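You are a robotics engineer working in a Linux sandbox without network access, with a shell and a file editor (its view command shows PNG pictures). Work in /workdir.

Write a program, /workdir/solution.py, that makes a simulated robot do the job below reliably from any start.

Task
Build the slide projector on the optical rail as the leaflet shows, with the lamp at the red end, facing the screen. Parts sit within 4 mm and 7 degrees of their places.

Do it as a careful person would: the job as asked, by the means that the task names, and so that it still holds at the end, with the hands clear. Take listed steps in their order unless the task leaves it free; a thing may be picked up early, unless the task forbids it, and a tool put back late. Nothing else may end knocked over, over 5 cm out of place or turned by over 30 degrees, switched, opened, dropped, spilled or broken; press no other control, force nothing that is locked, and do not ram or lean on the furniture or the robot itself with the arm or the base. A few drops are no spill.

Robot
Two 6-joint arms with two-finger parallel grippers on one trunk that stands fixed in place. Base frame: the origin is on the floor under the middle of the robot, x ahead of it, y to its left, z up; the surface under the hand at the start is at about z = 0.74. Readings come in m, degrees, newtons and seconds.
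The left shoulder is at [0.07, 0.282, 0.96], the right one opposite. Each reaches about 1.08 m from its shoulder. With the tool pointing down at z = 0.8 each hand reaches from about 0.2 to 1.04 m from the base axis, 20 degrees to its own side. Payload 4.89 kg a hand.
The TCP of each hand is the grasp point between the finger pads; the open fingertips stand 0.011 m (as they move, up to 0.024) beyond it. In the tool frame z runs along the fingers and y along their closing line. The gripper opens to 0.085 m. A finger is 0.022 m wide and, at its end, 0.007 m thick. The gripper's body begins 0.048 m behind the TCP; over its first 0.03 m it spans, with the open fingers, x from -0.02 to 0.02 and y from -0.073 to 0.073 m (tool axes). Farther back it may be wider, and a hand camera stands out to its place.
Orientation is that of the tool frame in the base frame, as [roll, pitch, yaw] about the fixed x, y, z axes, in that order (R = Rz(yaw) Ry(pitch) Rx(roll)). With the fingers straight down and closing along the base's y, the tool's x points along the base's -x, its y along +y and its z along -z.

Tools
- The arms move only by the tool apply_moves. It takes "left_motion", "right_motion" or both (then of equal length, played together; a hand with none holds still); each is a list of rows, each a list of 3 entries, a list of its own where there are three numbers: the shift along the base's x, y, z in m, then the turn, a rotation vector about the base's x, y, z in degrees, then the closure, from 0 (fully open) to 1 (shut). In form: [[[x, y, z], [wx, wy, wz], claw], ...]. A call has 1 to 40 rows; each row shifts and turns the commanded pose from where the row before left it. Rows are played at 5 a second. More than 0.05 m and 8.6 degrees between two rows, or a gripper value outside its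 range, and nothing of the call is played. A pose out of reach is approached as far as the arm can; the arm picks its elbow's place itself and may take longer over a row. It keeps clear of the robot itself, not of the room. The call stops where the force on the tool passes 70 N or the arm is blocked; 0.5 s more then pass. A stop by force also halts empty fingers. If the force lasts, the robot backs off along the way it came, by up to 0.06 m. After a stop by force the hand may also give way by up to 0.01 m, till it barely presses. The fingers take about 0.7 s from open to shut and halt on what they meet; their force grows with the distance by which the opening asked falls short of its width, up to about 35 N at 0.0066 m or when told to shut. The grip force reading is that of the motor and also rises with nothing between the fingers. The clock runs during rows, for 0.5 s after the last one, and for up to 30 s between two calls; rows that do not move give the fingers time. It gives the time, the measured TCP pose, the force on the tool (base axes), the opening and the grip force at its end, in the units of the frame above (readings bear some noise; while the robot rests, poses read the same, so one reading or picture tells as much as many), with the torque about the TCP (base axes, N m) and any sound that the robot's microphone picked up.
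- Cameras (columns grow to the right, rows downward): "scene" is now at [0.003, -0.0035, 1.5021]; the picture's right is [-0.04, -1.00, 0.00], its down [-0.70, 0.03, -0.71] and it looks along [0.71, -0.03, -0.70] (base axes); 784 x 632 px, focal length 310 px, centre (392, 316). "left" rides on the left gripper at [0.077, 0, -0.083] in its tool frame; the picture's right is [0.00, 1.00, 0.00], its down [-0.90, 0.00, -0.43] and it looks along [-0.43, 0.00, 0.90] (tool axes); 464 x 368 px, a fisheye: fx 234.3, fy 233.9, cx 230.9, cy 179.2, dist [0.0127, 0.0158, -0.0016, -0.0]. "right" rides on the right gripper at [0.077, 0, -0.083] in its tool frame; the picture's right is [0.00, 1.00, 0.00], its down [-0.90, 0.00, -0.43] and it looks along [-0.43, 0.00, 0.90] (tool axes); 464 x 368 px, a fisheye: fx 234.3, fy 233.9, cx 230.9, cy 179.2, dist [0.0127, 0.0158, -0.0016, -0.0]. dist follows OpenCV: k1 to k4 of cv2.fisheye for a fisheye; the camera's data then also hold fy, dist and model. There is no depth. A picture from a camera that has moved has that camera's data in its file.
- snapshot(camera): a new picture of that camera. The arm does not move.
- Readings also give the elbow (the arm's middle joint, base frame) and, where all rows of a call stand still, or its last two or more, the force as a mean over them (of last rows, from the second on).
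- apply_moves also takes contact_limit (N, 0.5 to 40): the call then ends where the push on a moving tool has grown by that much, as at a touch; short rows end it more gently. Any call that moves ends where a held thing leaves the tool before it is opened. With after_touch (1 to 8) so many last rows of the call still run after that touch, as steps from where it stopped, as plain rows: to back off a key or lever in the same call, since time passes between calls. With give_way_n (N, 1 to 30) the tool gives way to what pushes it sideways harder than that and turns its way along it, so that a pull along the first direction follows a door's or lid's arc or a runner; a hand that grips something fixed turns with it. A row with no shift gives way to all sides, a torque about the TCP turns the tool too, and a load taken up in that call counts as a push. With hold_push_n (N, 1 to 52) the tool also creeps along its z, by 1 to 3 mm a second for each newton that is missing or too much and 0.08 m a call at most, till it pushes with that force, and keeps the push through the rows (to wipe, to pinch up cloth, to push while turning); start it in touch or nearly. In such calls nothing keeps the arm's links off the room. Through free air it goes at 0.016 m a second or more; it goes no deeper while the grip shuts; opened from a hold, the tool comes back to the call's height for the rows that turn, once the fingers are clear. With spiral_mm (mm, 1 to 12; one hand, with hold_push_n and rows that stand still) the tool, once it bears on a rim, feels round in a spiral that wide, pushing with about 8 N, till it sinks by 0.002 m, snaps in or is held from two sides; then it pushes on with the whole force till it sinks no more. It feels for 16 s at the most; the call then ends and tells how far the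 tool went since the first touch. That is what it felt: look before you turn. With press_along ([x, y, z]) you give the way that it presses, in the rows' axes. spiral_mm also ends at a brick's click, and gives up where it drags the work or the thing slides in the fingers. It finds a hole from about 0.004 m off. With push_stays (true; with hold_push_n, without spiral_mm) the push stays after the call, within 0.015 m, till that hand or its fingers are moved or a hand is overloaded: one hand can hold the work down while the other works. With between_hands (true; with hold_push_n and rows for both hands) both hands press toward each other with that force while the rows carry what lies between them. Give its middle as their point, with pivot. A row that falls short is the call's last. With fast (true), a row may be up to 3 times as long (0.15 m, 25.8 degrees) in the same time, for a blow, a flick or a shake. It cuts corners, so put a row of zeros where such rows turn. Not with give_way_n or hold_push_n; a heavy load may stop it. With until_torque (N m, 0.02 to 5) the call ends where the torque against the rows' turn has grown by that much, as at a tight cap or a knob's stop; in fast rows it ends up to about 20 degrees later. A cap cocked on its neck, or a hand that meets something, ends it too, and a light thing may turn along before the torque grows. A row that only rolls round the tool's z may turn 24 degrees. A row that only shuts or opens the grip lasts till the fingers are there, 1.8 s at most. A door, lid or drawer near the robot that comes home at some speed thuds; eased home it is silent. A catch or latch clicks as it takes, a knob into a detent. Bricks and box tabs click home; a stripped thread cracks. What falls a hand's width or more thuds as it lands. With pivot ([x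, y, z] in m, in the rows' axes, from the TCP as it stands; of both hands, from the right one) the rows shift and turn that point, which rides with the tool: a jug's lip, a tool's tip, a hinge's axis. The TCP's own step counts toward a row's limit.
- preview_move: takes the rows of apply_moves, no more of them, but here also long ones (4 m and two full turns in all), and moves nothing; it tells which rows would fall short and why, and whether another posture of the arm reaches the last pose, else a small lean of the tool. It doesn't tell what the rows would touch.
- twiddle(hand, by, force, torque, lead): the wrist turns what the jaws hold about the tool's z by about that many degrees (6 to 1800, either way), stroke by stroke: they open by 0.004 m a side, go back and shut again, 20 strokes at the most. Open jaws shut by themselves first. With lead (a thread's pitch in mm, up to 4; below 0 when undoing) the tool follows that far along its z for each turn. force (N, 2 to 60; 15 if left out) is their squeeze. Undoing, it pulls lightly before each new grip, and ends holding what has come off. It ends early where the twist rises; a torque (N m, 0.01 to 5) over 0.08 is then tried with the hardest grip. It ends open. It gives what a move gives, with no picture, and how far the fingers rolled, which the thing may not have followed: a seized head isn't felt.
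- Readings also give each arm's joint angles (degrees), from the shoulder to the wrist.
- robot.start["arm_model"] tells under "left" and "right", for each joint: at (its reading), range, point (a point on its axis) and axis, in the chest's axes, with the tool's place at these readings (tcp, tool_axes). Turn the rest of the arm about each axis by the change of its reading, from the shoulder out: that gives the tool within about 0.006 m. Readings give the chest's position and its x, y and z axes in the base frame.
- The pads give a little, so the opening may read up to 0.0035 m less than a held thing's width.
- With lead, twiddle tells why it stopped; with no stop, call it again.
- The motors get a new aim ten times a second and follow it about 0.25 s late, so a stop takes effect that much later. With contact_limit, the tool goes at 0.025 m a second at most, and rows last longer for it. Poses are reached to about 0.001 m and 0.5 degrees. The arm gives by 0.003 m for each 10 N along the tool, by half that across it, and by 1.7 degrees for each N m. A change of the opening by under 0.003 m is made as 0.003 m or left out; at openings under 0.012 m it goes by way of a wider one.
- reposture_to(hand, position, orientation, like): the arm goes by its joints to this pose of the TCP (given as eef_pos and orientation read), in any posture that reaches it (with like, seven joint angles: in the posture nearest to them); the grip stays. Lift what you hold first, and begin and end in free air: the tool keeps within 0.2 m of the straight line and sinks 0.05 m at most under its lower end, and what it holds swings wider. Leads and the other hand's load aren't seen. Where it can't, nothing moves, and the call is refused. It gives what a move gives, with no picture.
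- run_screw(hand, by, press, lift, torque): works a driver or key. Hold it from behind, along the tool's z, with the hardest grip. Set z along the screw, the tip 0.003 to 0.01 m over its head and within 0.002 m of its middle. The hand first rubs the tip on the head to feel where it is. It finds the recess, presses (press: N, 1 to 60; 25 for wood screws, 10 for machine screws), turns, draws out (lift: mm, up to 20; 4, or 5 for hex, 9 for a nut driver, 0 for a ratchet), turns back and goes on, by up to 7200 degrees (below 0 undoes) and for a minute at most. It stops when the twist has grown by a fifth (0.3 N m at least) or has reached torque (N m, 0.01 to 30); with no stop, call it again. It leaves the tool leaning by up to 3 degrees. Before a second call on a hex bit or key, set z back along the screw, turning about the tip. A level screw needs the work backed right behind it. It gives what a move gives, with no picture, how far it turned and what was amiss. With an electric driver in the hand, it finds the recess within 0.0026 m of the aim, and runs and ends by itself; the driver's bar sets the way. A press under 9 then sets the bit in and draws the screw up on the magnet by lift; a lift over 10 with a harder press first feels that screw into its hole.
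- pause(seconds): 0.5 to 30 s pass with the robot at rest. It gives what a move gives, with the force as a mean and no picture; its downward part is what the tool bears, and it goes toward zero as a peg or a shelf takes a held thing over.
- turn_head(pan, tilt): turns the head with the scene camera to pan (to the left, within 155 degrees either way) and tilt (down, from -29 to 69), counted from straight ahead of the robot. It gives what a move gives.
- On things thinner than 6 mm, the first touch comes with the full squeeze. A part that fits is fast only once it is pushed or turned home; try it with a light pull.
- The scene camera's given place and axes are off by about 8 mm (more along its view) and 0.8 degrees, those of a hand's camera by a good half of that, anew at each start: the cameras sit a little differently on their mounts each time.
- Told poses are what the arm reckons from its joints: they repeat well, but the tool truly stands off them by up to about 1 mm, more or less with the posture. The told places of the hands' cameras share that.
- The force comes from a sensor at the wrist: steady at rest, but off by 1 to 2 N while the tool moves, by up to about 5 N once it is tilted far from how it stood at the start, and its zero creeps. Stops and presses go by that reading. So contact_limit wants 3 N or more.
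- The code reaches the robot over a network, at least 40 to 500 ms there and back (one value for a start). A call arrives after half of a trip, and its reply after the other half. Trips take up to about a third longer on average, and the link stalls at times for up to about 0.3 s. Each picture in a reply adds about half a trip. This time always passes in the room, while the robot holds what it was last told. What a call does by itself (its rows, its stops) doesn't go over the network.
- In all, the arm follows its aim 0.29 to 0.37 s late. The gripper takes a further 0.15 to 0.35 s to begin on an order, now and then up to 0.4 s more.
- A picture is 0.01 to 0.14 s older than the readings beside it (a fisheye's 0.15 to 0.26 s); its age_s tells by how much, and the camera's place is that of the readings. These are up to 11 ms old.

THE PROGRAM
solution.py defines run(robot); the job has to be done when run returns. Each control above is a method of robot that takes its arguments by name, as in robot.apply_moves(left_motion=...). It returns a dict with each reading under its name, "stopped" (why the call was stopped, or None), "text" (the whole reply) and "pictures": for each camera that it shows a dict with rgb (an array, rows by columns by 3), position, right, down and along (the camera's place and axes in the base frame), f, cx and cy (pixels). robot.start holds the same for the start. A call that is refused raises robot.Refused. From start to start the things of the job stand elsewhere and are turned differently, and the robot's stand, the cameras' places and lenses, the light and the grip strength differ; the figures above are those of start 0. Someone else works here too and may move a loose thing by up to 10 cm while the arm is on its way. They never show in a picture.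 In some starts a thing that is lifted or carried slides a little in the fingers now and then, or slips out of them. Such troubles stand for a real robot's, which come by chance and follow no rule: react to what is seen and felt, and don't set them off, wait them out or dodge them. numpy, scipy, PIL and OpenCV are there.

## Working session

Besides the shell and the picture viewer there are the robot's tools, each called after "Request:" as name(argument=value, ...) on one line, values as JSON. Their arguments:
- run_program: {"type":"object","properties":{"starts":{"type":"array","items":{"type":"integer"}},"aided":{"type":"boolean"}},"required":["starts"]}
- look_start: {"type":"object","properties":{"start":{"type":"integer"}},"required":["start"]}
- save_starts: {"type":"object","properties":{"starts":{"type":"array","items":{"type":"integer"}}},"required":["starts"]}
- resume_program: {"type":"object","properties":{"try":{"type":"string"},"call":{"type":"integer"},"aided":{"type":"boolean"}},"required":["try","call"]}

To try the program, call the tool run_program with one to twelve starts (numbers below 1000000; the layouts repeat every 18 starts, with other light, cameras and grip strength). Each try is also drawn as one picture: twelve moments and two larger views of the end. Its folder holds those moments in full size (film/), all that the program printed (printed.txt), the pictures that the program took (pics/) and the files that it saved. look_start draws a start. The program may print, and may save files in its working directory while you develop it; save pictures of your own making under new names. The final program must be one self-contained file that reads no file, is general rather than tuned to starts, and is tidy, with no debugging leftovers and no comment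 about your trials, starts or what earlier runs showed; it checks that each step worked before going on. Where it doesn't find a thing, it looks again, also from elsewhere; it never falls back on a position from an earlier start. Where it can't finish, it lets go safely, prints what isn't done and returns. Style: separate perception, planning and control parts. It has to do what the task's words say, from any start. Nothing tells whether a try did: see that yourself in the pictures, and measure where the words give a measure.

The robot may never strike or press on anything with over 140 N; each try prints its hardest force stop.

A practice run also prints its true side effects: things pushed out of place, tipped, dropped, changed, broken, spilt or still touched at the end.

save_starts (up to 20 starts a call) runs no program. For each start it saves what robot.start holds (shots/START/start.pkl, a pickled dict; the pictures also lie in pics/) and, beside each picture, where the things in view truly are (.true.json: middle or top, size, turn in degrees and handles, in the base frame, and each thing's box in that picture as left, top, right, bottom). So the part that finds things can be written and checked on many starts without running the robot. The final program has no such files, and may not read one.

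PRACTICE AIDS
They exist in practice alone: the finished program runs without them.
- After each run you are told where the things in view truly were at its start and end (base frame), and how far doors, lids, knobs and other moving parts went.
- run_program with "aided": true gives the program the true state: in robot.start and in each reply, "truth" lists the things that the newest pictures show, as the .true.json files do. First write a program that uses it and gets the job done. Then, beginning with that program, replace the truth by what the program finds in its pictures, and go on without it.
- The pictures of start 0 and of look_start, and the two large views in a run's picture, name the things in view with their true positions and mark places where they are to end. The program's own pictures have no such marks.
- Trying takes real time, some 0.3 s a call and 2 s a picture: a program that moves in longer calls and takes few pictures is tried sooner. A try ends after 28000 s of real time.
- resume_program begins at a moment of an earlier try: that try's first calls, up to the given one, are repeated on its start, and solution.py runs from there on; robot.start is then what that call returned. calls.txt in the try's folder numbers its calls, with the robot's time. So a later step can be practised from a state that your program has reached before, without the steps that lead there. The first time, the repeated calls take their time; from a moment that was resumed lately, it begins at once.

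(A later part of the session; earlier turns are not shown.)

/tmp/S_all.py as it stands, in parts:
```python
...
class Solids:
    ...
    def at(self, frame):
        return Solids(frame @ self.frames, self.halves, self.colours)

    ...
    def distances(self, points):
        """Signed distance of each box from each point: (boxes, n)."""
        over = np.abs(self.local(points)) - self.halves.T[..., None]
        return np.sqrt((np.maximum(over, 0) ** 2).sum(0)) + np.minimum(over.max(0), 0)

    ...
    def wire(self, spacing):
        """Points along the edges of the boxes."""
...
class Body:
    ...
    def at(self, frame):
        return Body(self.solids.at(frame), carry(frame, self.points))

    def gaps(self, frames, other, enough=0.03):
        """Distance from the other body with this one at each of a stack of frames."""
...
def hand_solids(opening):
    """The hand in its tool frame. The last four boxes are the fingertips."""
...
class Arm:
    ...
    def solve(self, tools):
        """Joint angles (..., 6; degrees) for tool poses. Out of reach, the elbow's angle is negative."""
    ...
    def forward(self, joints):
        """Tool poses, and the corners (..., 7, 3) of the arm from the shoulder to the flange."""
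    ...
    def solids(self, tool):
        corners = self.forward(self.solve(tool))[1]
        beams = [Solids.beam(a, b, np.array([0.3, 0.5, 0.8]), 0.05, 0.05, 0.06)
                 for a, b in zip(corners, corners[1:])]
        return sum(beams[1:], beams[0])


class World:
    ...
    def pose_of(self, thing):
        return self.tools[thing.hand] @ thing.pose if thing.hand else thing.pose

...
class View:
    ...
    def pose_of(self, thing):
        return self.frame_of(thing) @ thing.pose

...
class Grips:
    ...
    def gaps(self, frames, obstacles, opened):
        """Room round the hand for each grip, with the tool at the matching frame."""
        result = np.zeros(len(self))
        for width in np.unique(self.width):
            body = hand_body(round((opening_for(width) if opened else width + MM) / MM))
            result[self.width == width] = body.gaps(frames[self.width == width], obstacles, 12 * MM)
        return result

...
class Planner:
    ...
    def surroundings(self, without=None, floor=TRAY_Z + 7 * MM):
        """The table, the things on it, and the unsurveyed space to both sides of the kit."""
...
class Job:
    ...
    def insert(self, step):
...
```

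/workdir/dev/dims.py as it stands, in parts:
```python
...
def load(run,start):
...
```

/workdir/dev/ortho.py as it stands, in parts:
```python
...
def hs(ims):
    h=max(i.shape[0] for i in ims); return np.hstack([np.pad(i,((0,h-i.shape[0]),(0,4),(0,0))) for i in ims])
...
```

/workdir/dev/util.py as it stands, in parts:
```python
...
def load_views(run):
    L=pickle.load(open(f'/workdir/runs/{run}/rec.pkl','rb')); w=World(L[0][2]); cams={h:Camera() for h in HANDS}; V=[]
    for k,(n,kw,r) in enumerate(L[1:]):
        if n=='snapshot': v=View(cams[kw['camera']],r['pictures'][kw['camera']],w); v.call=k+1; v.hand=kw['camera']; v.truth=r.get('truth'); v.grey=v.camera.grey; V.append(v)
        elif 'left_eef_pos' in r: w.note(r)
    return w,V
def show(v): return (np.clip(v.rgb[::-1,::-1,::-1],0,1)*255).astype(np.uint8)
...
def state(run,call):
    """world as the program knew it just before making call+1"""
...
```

Request:
run_program(starts=[9,0,2], aided=true)

```text
start 9: the program ran to its end; ended at 238 s after 65 calls; force stops 0; side effects: op lamp is still touched; picture: runs/010_start9/film.png
truly, at the start (base frame, m): optical rail middle [0.813, 0.032, 0.766], turned -132.0 degrees; projector lamp middle [0.825, 0.288, 0.796], turned -89.0 degrees; slot holder middle [0.695, 0.288, 0.793], turned -89.0 degrees; slot holder middle [0.824, 0.39, 0.793], turned -89.0 degrees; projection screen middle [0.694, 0.388, 0.807], turned -89.0 degrees; colour filter middle [0.754, -0.297, 0.776], turned -89.0 degrees; arrow slide middle [0.755, -0.362, 0.776], turned -89.0 degrees; mounted lens middle [0.752, -0.232, 0.776], turned -89.0 degrees; optics post tray middle [0.764, 0.339, 0.753], turned -89.0 degrees; optics mount tray middle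 [0.794, -0.296, 0.751], turned -89.0 degrees
truly, at the end (base frame, m): optical rail middle [0.87, 0.061, 0.766], turned -133.0 degrees; projector lamp middle [0.9, 0.124, 0.856], turned -132.0 degrees; slot holder middle [0.695, 0.288, 0.793], turned -89.0 degrees; slot holder middle [0.824, 0.39, 0.793], turned -89.0 degrees; projection screen middle [0.694, 0.388, 0.807], turned -89.0 degrees; colour filter middle [0.754, -0.297, 0.776], turned -89.0 degrees; arrow slide middle [0.755, -0.362, 0.776], turned -89.0 degrees; mounted lens middle [0.752, -0.232, 0.776], turned -89.0 degrees; optics leaflet middle [1.127, 0.031, 0.873], turned -92.0 degrees; empty can middle [0.445, -0.66, 0.957], turned 180.0 degrees; empty can middle [0.36, -0.66, 0.957], turned 180.0 degrees; optics post tray middle [0.764, 0.339, 0.753], turned -89.0 degrees; blue patch plug middle [1.194, 0.327, 0.75], turned -179.0 degrees; blue patch plug middle [1.225, 0.328, 0.75], turned -179.0 degrees; yellow patch plug middle [1.256, 0.328, 0.75], turned -179.0 degrees
truly, parts that move: sandwich press switch turns from -7 (shut) to 7 (open) degrees: -7 at the start, -7 to -7 on the way, -7 at the end
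lamp: the rail is not where it was
lamp: the rail is not where it was
lamp: the rail is not where it was
not done lamp
Traceback (most recent call last):
  File "solution.py", line 1623, in run
    try: _run(rec)
         ~~~~^^^^^
  File "solution.py", line 1583, in run
    Job(robot).run()
    ~~~~~~~~~~~~~~^^
  File "solution.py", line 1485, in run
    self.control.park(hand)
    ~~~~~~~~~~~~~~~~~^^^^^^
  File "solution.py", line 1280, in park
    self.travel(hand, rest_pose(hand))
    ~~~~~~~~~~~^^^^^^^^^^^^^^^^^^^^^^^
  File "solution.py", line 1275, in travel
    raise Setback(f"the {hand} arm has no free way")
<run_path>.Setback: the left arm has no free way

calls 66 pics 25 cpu 23 time 238.1

start 0: the program ran to its end; ended at 715 s after 253 calls; force stops 0; side effects: none; picture: runs/010_start0/film.png
truly, at the start (base frame, m): optical rail middle [0.855, 0.003, 0.766], turned -8.0 degrees; projector lamp middle [0.973, 0.327, 0.771], turned -141.0 degrees; slot holder middle [0.763, 0.266, 0.793], turned -90.0 degrees; slot holder middle [0.894, 0.366, 0.793], turned -90.0 degrees; projection screen middle [0.764, 0.366, 0.807], turned -90.0 degrees; colour filter middle [0.769, -0.302, 0.776], turned -94.0 degrees; arrow slide middle [0.765, -0.367, 0.776], turned -94.0 degrees; mounted lens middle [0.774, -0.238, 0.776], turned -94.0 degrees; optics post tray middle [0.834, 0.316, 0.753], turned -90.0 degrees; optics mount tray middle [0.809, -0.305, 0.751], turned -94.0 degrees; black player clock key middle [0.605, 0.71, 0.786], slid to -0.0 (shut 0.0, open 0.003); clock reset key middle [0.55, 0.71, 0.783], slid to -0.0 (shut 0.0, open 0.003)
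truly, at the end (base frame, m): optical rail middle [0.855, 0.003, 0.766], turned -8.0 degrees; projector lamp middle [0.734, 0.02, 0.815], turned -7.0 degrees; slot holder middle [0.9, -0.003, 0.812], turned 172.0 degrees; slot holder middle [0.821, 0.008, 0.812], turned 172.0 degrees; projection screen middle [0.989, -0.015, 0.826], turned 172.0 degrees; colour filter middle [0.755, 0.017, 0.851], turned -7.0 degrees; arrow slide middle [0.821, 0.008, 0.851], turned -8.0 degrees; mounted lens middle [0.9, -0.003, 0.851], turned -8.0 degrees; empty can middle [0.41, -0.71, 0.957], turned 180.0 degrees; empty can middle [0.495, -0.71, 0.957], turned 180.0 degrees; white player clock key middle [0.495, 0.71, 0.786], slid to -0.0 (shut 0.0, open 0.003)
truly, parts that move: black player clock key slides from 0 (shut) to 3 (open) mm: -0 at the start, -0 to -0 on the way, -0 at the end; clock reset key slides from 0 (shut) to 3 (open) mm: -0 at the start, -0 to -0 on the way, -0 at the end; white player clock key slides from 0 (shut) to 3 (open) mm: -0 at the start, -0 to -0 on the way, -0 at the end
calls 254 pics 81 cpu 42 time 715.4

start 2: the program ran to its end; ended at 673 s after 224 calls; force stops 0; side effects: op filter is still touched; picture: runs/010_start2/film.png
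truly, at the start (base frame, m): optical rail middle [0.92, 0.112, 0.766], turned 169.0 degrees; projector lamp middle [0.934, 0.323, 0.796], turned -88.0 degrees; slot holder middle [0.804, 0.319, 0.793], turned -88.0 degrees; slot holder middle [0.93, 0.425, 0.793], turned -88.0 degrees; projection screen middle [0.8, 0.419, 0.807], turned -88.0 degrees; colour filter middle [0.839, -0.244, 0.776], turned -91.0 degrees; arrow slide middle [0.838, -0.309, 0.776], turned -91.0 degrees; mounted lens middle [0.84, -0.179, 0.776], turned -91.0 degrees; optics mount tray middle [0.879, -0.245, 0.751], turned -91.0 degrees; optics post tray middle [0.872, 0.372, 0.753], turned -88.0 degrees
truly, at the end (base frame, m): optical rail middle [0.92, 0.112, 0.766], turned 169.0 degrees; projector lamp middle [1.041, 0.089, 0.815], turned 169.0 degrees; slot holder middle [0.876, 0.12, 0.812], turned 169.0 degrees; slot holder middle [0.955, 0.105, 0.812], turned 169.0 degrees; projection screen middle [0.787, 0.137, 0.826], turned 169.0 degrees; colour filter middle [0.812, 0.16, 0.934], turned 84.0 degrees; arrow slide middle [0.838, -0.309, 0.776], turned -91.0 degrees; mounted lens middle [0.84, -0.179, 0.776], turned -91.0 degrees; empty can middle [0.46, -0.61, 0.957], turned 180.0 degrees; empty can middle [0.545, -0.61, 0.957], turned 180.0 degrees; optics post tray middle [0.872, 0.372, 0.753], turned -88.0 degrees; optics leaflet middle [1.217, 0.066, 0.873], turned -94.0 degrees
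truly, parts that move: sandwich press switch turns from -7 (shut) to 7 (open) degrees: -7 at the start, -7 to -7 on the way, -7 at the end; black player clock key slides from 0 (shut) to 3 (open) mm: -0 at the start, -0 to -0 on the way, -0 at the end; clock reset key slides from 0 (shut) to 3 (open) mm: -0 at the start, -0 to -0 on the way, -0 at the end
colour filter: the fingers did not close on the colour filter as they should
colour filter: the fingers did not close on the colour filter as they should
colour filter: the fingers did not close on the colour filter as they should
not done colour filter
Traceback (most recent call last):
  File "solution.py", line 1623, in run
    try: _run(rec)
         ~~~~^^^^^
  File "solution.py", line 1583, in run
    Job(robot).run()
    ~~~~~~~~~~~~~~^^
  File "solution.py", line 1485, in run
    self.control.park(hand)
    ~~~~~~~~~~~~~~~~~^^^^^^
  File "solution.py", line 1280, in park
    self.travel(hand, rest_pose(hand))
    ~~~~~~~~~~~^^^^^^^^^^^^^^^^^^^^^^^
  File "solution.py", line 1275, in travel
    raise Setback(f"the {hand} arm has no free way")
<run_path>.Setback: the left arm has no free way

calls 225 pics 65 cpu 40 time 673.2
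```

```bash
cd /workdir; grep -v "err\|confirm\|apply_moves \['stopped in row . (.* hand): the force on" runs/010_start0/log.txt | sed 's/stopped in row.*tool got/STOP/; s/np.float64//g' | cut -c1-170; echo; sed -n '/===== colour/,$p' runs/010_start2/log.txt | cut -c1-250 | head -24
```

```text
#25 search lamp 0.9100185528756958
#39 calibrated [array([-1.7262, -5.1217, -3.8385]), array([-0.3241, -3.2409, -3.8341])] [(0.97), (0.89), (0.93), (0.92), (0.96), (0.9), (0.91), (0.94)]
#39 ===== lamp
#43 grip left 0.046 [ 0.9848  0.     -0.1736] [-0.0342  0.      0.0676] 1.216162316733042
#49 grasp left 0.046 0.0459 [-0.4  0.6 -0.4] 35.1
#50 grip right 0.046 [-0.1736  0.     -0.9848] [-0.0051  0.      0.1045] 0.40437732660447556
#55 held lamp {'lamp': [[108, 92], [125, 122]]} [0.3 0.4 0.6 0.  0.  0.1]
#58 grasp right 0.046 0.0459 [-2.  -1.5  3.6] 34.2
#66 held lamp {'rail': [[276, 273], [142, 140]], 'lamp': [[165, 137], [80, 80]]} [ 0.2 -1.  -0.4 -0.  -0.1  0. ]
#69 held lamp {'rail': [[276, 275], [133, 127]], 'lamp': [[166, 133], [80, 80]]} [ 0.  -0.1 -0.   0.1  0.   0.1]
#71 insert 0.02 None [ 0.379   0.263  19.835   0.0148 -0.2456  0.1667] [ 0.1  0.5 -0.1]
#72 insert 0.005 None [-0.429   0.1533  5.2862  0.014   0.2544  0.1659] [ 0.2  0.  -0.2]
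#73     apply_moves stopped: ["STOP"]
#73 insert -0.004 STOP [-0.2168  0.074   0.2863  0.014   0.2544  0.1659] [0.  0.  1.1]
#77 seated ((0.00041152670231975926), (0.4034198379513187))
#80 ===== first holder
#84 grip left 0.06 [ 0.342   0.     -0.9397] [-0.006   0.      0.0786] 0.5371637383308134
#90 grasp left 0.06 0.0601 [-1.5 -0.4  0.7] 34.3
#95 held first holder {'rail': [[111, 111], [185, 185]], 'first holder': [[159, 133], [128, 119]]} [-0.1 -0.  -0.7  0.1 -0.5  0.1]
#98 held first holder {'rail': [[109, 109], [182, 182]], 'first holder': [[141, 127], [127, 120]]} [ 0.2  0.4  0.1  0.2 -0.   0. ]
#100 insert 0.02 None [-0.1035 -0.0069 20.0609 -0.0258  0.1698 -0.0561] [0.1 0.6 0.9]
#101 insert 0.005 None [-0.0116  0.0653  4.9611 -0.0258  0.1698 -0.0561] [0.3 0.4 0.4]
#102     apply_moves stopped: ["STOP"]
#102 insert -0.004 STOP [ 0.4749  0.012   0.1794 -0.0257 -0.0303 -0.0569] [0.2 1.  0.3]
#106 seated ((0.0005750406039139776), (0.35655409165179336))
#109 ===== second holder
#113 grip left 0.06 [ 0.342   0.     -0.9397] [-0.006   0.      0.0786] 0.5504867023558669
#119 grasp left 0.06 0.0601 [-1.2 -0.8 -0.1] 34.7
#124 held second holder {'rail': [[101, 101], [216, 216]], 'second holder': [[152, 130], [115, 103]]} [ 0.6 -0.9 -0.2 -0.7 -0.2  0.1]
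#127 held second holder {'rail': [[98, 96], [213, 213]], 'second holder': [[159, 130], [113, 102]]} [-0.1  0.3  0.1  0.1 -0.3  0.1]
#129 insert 0.02 None [ 0.2975 -0.2644 20.6646 -0.0572  0.1817 -0.0544] [ 0.1 -0.2 -0.4]
#130 insert 0.005 None [-0.5118 -0.3114  4.165  -0.151   0.1817 -0.0891] [ 0.5  0.  -0.4]
#131     apply_moves stopped: ["STOP"]
#131 insert -0.004 STOP [ 0.0112  0.3109  0.5994  0.3188 -0.1186  0.2833] [0.8 0.  0.5]
#135 seated ((0.0002751675003391366), (0.2360112922696136))
#138 ===== screen
#142 grip left 0.08 [-0.766   0.     -0.6428] [0.0058 0.     0.1169] 3.263121824460131
#148 grasp left 0.08 0.08 [-1.5 -2.7  1.2] 34.5
#153 held screen {'rail': [[49, 49], [216, 216]], 'screen': [[166, 123], [137, 135]]} [-0.3 -0.9  0.5 -0.8 -0.7  0. ]
#156 held screen {'rail': [[50, 50], [216, 214]], 'screen': [[165, 130], [137, 132]]} [ 0.1 -0.4 -0.1  0.1  0.   0.2]
#158 insert 0.02 None [ 0.0228 -0.1331 19.6948 -0.0622 -0.0919  0.1059] [ 0.2 -0.2 -0.4]
#159 insert 0.005 None [ 0.0738  0.3288  5.5944  0.4441 -0.0934 -0.4139] [-0.3 -0.1 -0.4]
#160     apply_moves stopped: ["STOP"]
#160 insert -0.004 STOP [-0.5013 -0.4265  0.4329 -0.0613  0.3082  0.1053] [ 0.9 -0.3  1.2]
#164 seated ((0.0002509756421217922), (0.144276830259126))
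#166 ===== colour filter
#170 grip right 0.004 [ 0. -0. -1.] [0.     0.     0.0754] 0.7331278982994557
#176 grasp right 0.004 0.004 [-0.2  0.1  0.4] 31.2
#181 held colour filter {'lamp': [[117, 108], [133, 130]], 'colour filter': [[78, 75], [49, 47]]} [ 0.6 -1.4 -0.6 -1.  -0.3 -0.3]
#184 held colour filter {'lamp': [[118, 112], [129, 127]], 'colour filter': [[78, 73], [49, 47]]} [ 0.3 -0.4 -0.1 -0.3 -0.2  0.3]
#186 insert 0.032 None [ 0.3936  0.5877 33.1021  0.1882 -0.1701 -0.2141] [ 0.8 -0.3  2.7]
#187 insert 0.005 None [ 0.4064  0.1013  5.0011  0.1882 -0.1701 -0.2141] [ 1.2 -0.3  3.9]
#188 insert -0.004 None [ 1.0746 -0.0428 -0.5061 -0.008   0.0296  0.2893] [ 1.5 -1.2  8.9]
#192 seated ((0.0011237846664882067), (5.407613493619833))
#195 ===== arrow slide
#199 grip right 0.05 [ 0.342   0.     -0.9397] [-0.0068  0.      0.0646] 1.1835744898706613
#205 grasp right 0.05 0.0505 [-0.6  0.  -0.2] 34.9
#210 held arrow slide {'first holder': [[97, 89], [134, 118]], 'arrow slide': [[71, 65], [81, 75]]} [-2.6 -0.1  4.4  1.2  5.3 -0.9]
#213 held arrow slide {'first holder': [[91, 81], [126, 107]], 'arrow slide': [[64, 56], [87, 81]]} [-0.2  0.2 -0.5 -0.  -0.2 -0. ]
#215 insert 0.032 None [-0.0371  0.1733 32.3608  0.0592 -0.1479 -0.2131] [ 0.  -0.1 -0.4]
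#216 insert 0.005 None [ 0.2325  0.1127  3.7608  0.0591 -0.1491  0.287 ] [-0.1 -0.2 -0.2]
#217     apply_moves stopped: ["STOP"]
#217 insert -0.004 STOP [ 0.0723  0.9098  0.3672  0.3508 -0.2425  0.2657] [ 0.2 -0.1  0.4]
#221 seated ((0.0008189013789518791), (0.18648126971654946))
#224 ===== lens
#228 grip right 0.004 [ 0.      0.6428 -0.766 ] [ 0.     -0.0087  0.0624] 0.7259102202850126
#234 grasp right 0.004 0.004 [ 0.2 -0.6  1. ] 31.0
#239 held lens {'second holder': [[112, 104], [80, 78]], 'lens': [[54, 50], [36, 30]]} [ 1.2 -1.3 -0.9  0.1 -0.3 -0.3]
#242 held lens {'second holder': [[106, 98], [79, 75]], 'lens': [[48, 45], [36, 35]]} [ 0.4 -0.1 -0.   0.2 -0.1  0.2]
#244 insert 0.032 None [-0.0008  0.2871 32.4253  0.2145 -0.1952 -0.315 ] [-0.1 -0.3  0.2]
#245 insert 0.005 None [-0.5788  0.3127  3.931   0.2163  0.3369  0.2396] [-0.2  0.1  0.1]
#246     apply_moves stopped: ["STOP"]
#246 insert -0.004 STOP [-0.3932  0.4386  0.1905  0.0155 -0.2724 -0.1788] [0.1 0.3 1.5]
#250 seated ((0.00044885360076972204), (0.7224246712833146))

#181 ===== colour filter
#185 confirm colour filter [131. 124.] 0.88 [1.4 0.7]
#185       err locate colour filter [ 0.7  0.4 -0.5] yaw -91.3 -91.0 tilt 0.3 0
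#185 grip left 0.004 [ 0.      0.766  -0.6428] [ 0.     -0.03    0.0646] 1.2306603185937428
#189 confirm colour filter [73. 70.] 0.84 [0.4 0.2]
#192 grasp left 0.004 0.004 [-1.8  0.9 -0.4] 27.0
#193 grip right 0.062 [ 0.766  -0.6428  0.    ] [-0.0056  0.0047  0.062 ] 0.14872460271044155
#199 held colour filter {'colour filter': [[73, 51], [74, 62]]} [ 0.4 -0.4 -4.3  0.4  0.7  0.5]
#199       err held colour filter [-0.1  0.4  0.1] yaw 85.5 85.0 tilt 55.7 56
#201     apply_moves stopped: ["stopped in row 9 (right hand): the force on the tool changed by as much as was asked; the commanded pose now lies on the row's line, as far along as the tool got"]
#202 SETBACK the fingers did not close on the colour filter as they should
#204 ===== colour filter
#204 grip right 0.062 [ 0.766  -0.6428  0.    ] [-0.0056  0.0047  0.062 ] 0.14872460271044155
#209 held colour filter {'colour filter': [[71, 50], [74, 65]]} [-0.   0.1  0.2  0.  -0.1 -0.1]
#209       err held colour filter [-0.9  0.3  0.2] yaw 84.8 84.0 tilt 55.9 56
#211     apply_moves stopped: ["stopped in row 9 (right hand): the force on the tool changed by as much as was asked; the commanded pose now lies on the row's line, as far along as the tool got"]
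#212 SETBACK the fingers did not close on the colour filter as they should
#214 ===== colour filter
#214 grip right 0.062 [ 0.766  -0.6428  0.    ] [-0.0056  0.0047  0.062 ] 0.14872460271044155
#219 held colour filter {'colour filter': [[57, 53], [78, 66]]} [ 0.7 -0.1 -0.6 -0.  -0.6  0.1]
#219       err held colour filter [-1.1  0.9 -0.4] yaw 84.6 84.0 tilt 56.5 56
#221     apply_moves stopped: ["stopped in row 10 (right hand): the force on the tool changed by as much as was asked; the commanded pose now lies on the row's line, as far along as the tool got"]
#222 SETBACK the fingers did not close on the colour filter as they should
```

View /workdir/runs/010_start0/film.png

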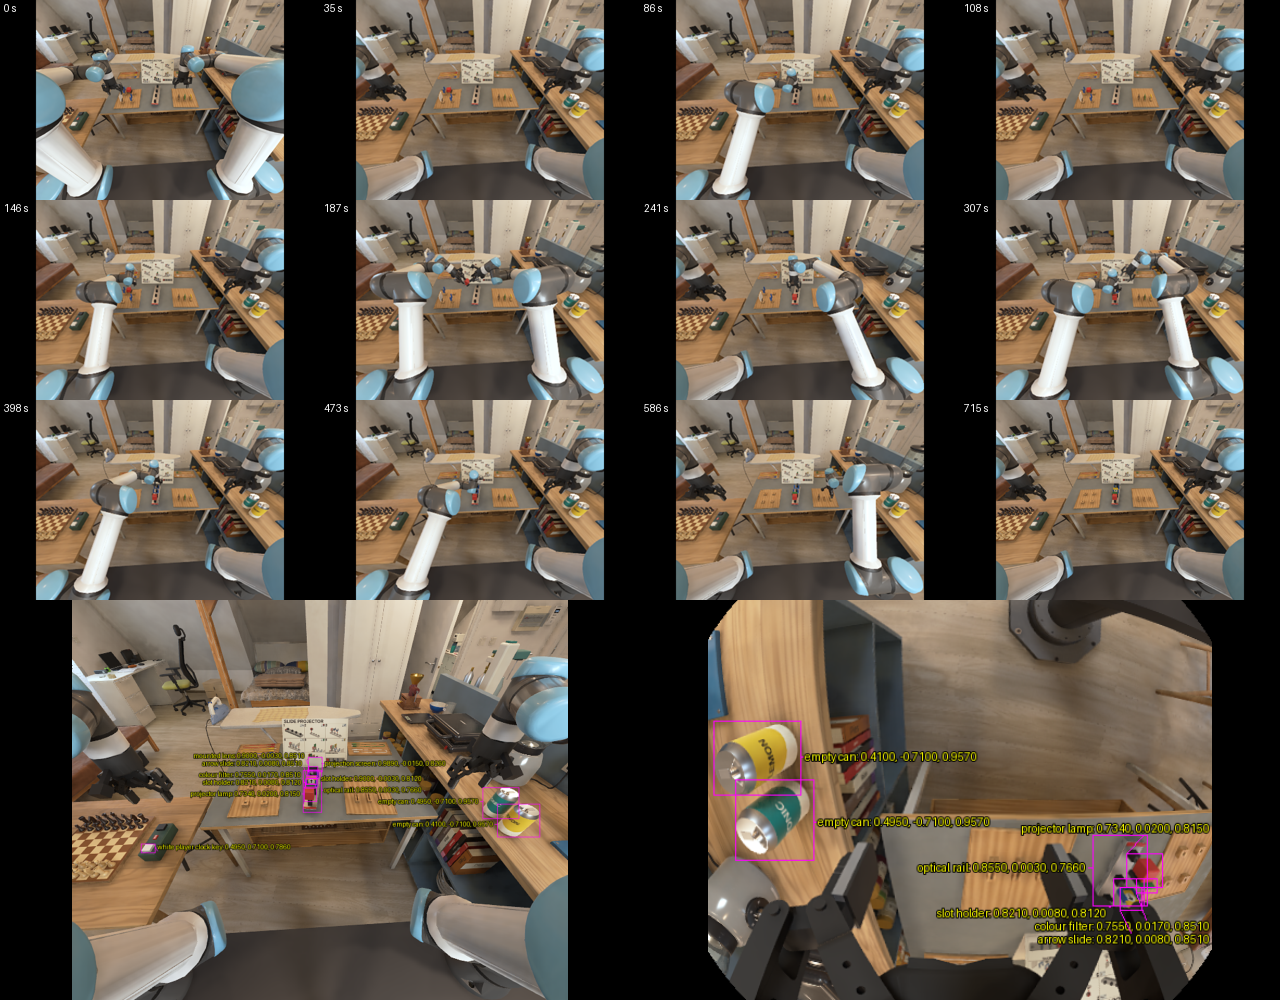

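```bash
cd /workdir; cat > /tmp/t.py <<'E'
import sys; sys.path.insert(0,'/workdir/dev')
from util import *
L=pickle.load(open('runs/010_start2/rec.pkl','rb'))
for c in (200,201,211,221):
    j=state('010_start2',c); w=j.world
    A=hand_solids(w.openings['right']).at(w.tools['right']); B=hand_solids(w.openings['left']).at(w.tools['left']); t=w.things['colour filter']
    d=A.distances(B.wire(.002)); d2=B.distances(A.wire(.002)); print(c,w.openings,d.min(1).argmin(),d.min(),d2.min(1).argmin(),d2.min(),'card',A.distances(t.shape.solids.at(w.pose_of(t)).wire(.001)).min(),L[c][2]['right_force'],L[c][2]['left_force'],L[c][2]['right_joint angles'],L[c][2]['left_joint angles'])
print(j.planner.gaps('right',w.tools['right'][None],j.planner.surroundings()),w.arms['right'].forward(w.arms['right'].solve(w.tools['right']))[1])
_,V=load_views('010_start2')
cv2.imwrite('v/a.png',cv2.resize(hs([show(v) for v in V[-2:]]),None,fx=1.8,fy=1.8))
E
python3 /tmp/t.py; grep "err seated" runs/010_start0/log.txt
```

```text
200 {'left': 0.004, 'right': 0.0781} 15 0.051678813759137354 13 0.051674583111024824 card 0.024595859058827257 [-2.3, -1.6, 1.0] [1.5, 0.1, -0.4] [21.7, 53.9, 0.0, 80.3, 205.4, 59.9, 26.0] [-4.6, 52.1, 0.0, 44.4, 71.1, 50.1, 155.5]
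201 {'left': 0.004, 'right': 0.0784} 15 0.028333291646525486 13 0.02833329164652546 card 0.00767313092287648 [-1.7, -1.5, 1.5] [1.6, 0.0, -1.0] [23.2, 57.9, 0.0, 73.2, 202.7, 61.6, 27.3] [-4.6, 52.1, 0.0, 44.5, 71.5, 50.5, 155.8]
211 {'left': 0.004, 'right': 0.0784} 15 0.026619639658227594 13 0.02661963965822767 card 0.009070454498389401 [-1.6, -1.2, 1.6] [1.4, 0.5, -1.4] [23.3, 58.4, 0.0, 72.1, 202.9, 61.7, 27.1] [-4.6, 51.6, 0.0, 44.7, 72.3, 50.9, 156.1]
221 {'left': 0.004, 'right': 0.0784} 15 0.026908919303982683 13 0.026908919303982516 card 0.008531627772782612 [-2.1, -1.8, 1.8] [1.5, 0.3, -0.2] [23.2, 58.6, 0.0, 72.1, 203.4, 61.0, 26.1] [-4.7, 51.3, 0.0, 45.4, 73.1, 50.8, 156.2]
[0.0287] [[ 0.0072 -0.297   0.9599]
 [ 0.3407 -0.154   1.1812]
 [ 0.3935 -0.2771  1.1812]
 [ 0.6666 -0.16    0.9255]
 [ 0.6138 -0.0368  0.9255]
 [ 0.6413 -0.0251  1.0209]
 [ 0.6643  0.0059  1.0105]]
#77       err seated lamp [-0.2  0.2  0.4] yaw -7.7 -8.0 tilt 0.2 0
#106       err seated first holder [-0.7  0.3  0.7] yaw -8.2 172.0 tilt 0.0 0
#135       err seated second holder [-0.5  0.5  0.7] yaw -7.7 172.0 tilt 0.1 0
#164       err seated screen [0.3 0.6 0. ] yaw 172.3 172.0 tilt 0.3 0
#192       err seated colour filter [ 0.5  0.3 -1.2] yaw -9.5 -7.0 tilt 3.9 1
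#221       err seated arrow slide [-0.2  0.5  0.3] yaw -7.9 -8.0 tilt 0.2 0
#250       err seated lens [-0.7  0.7  0.7] yaw -8.2 -8.0 tilt 0.5 0
```

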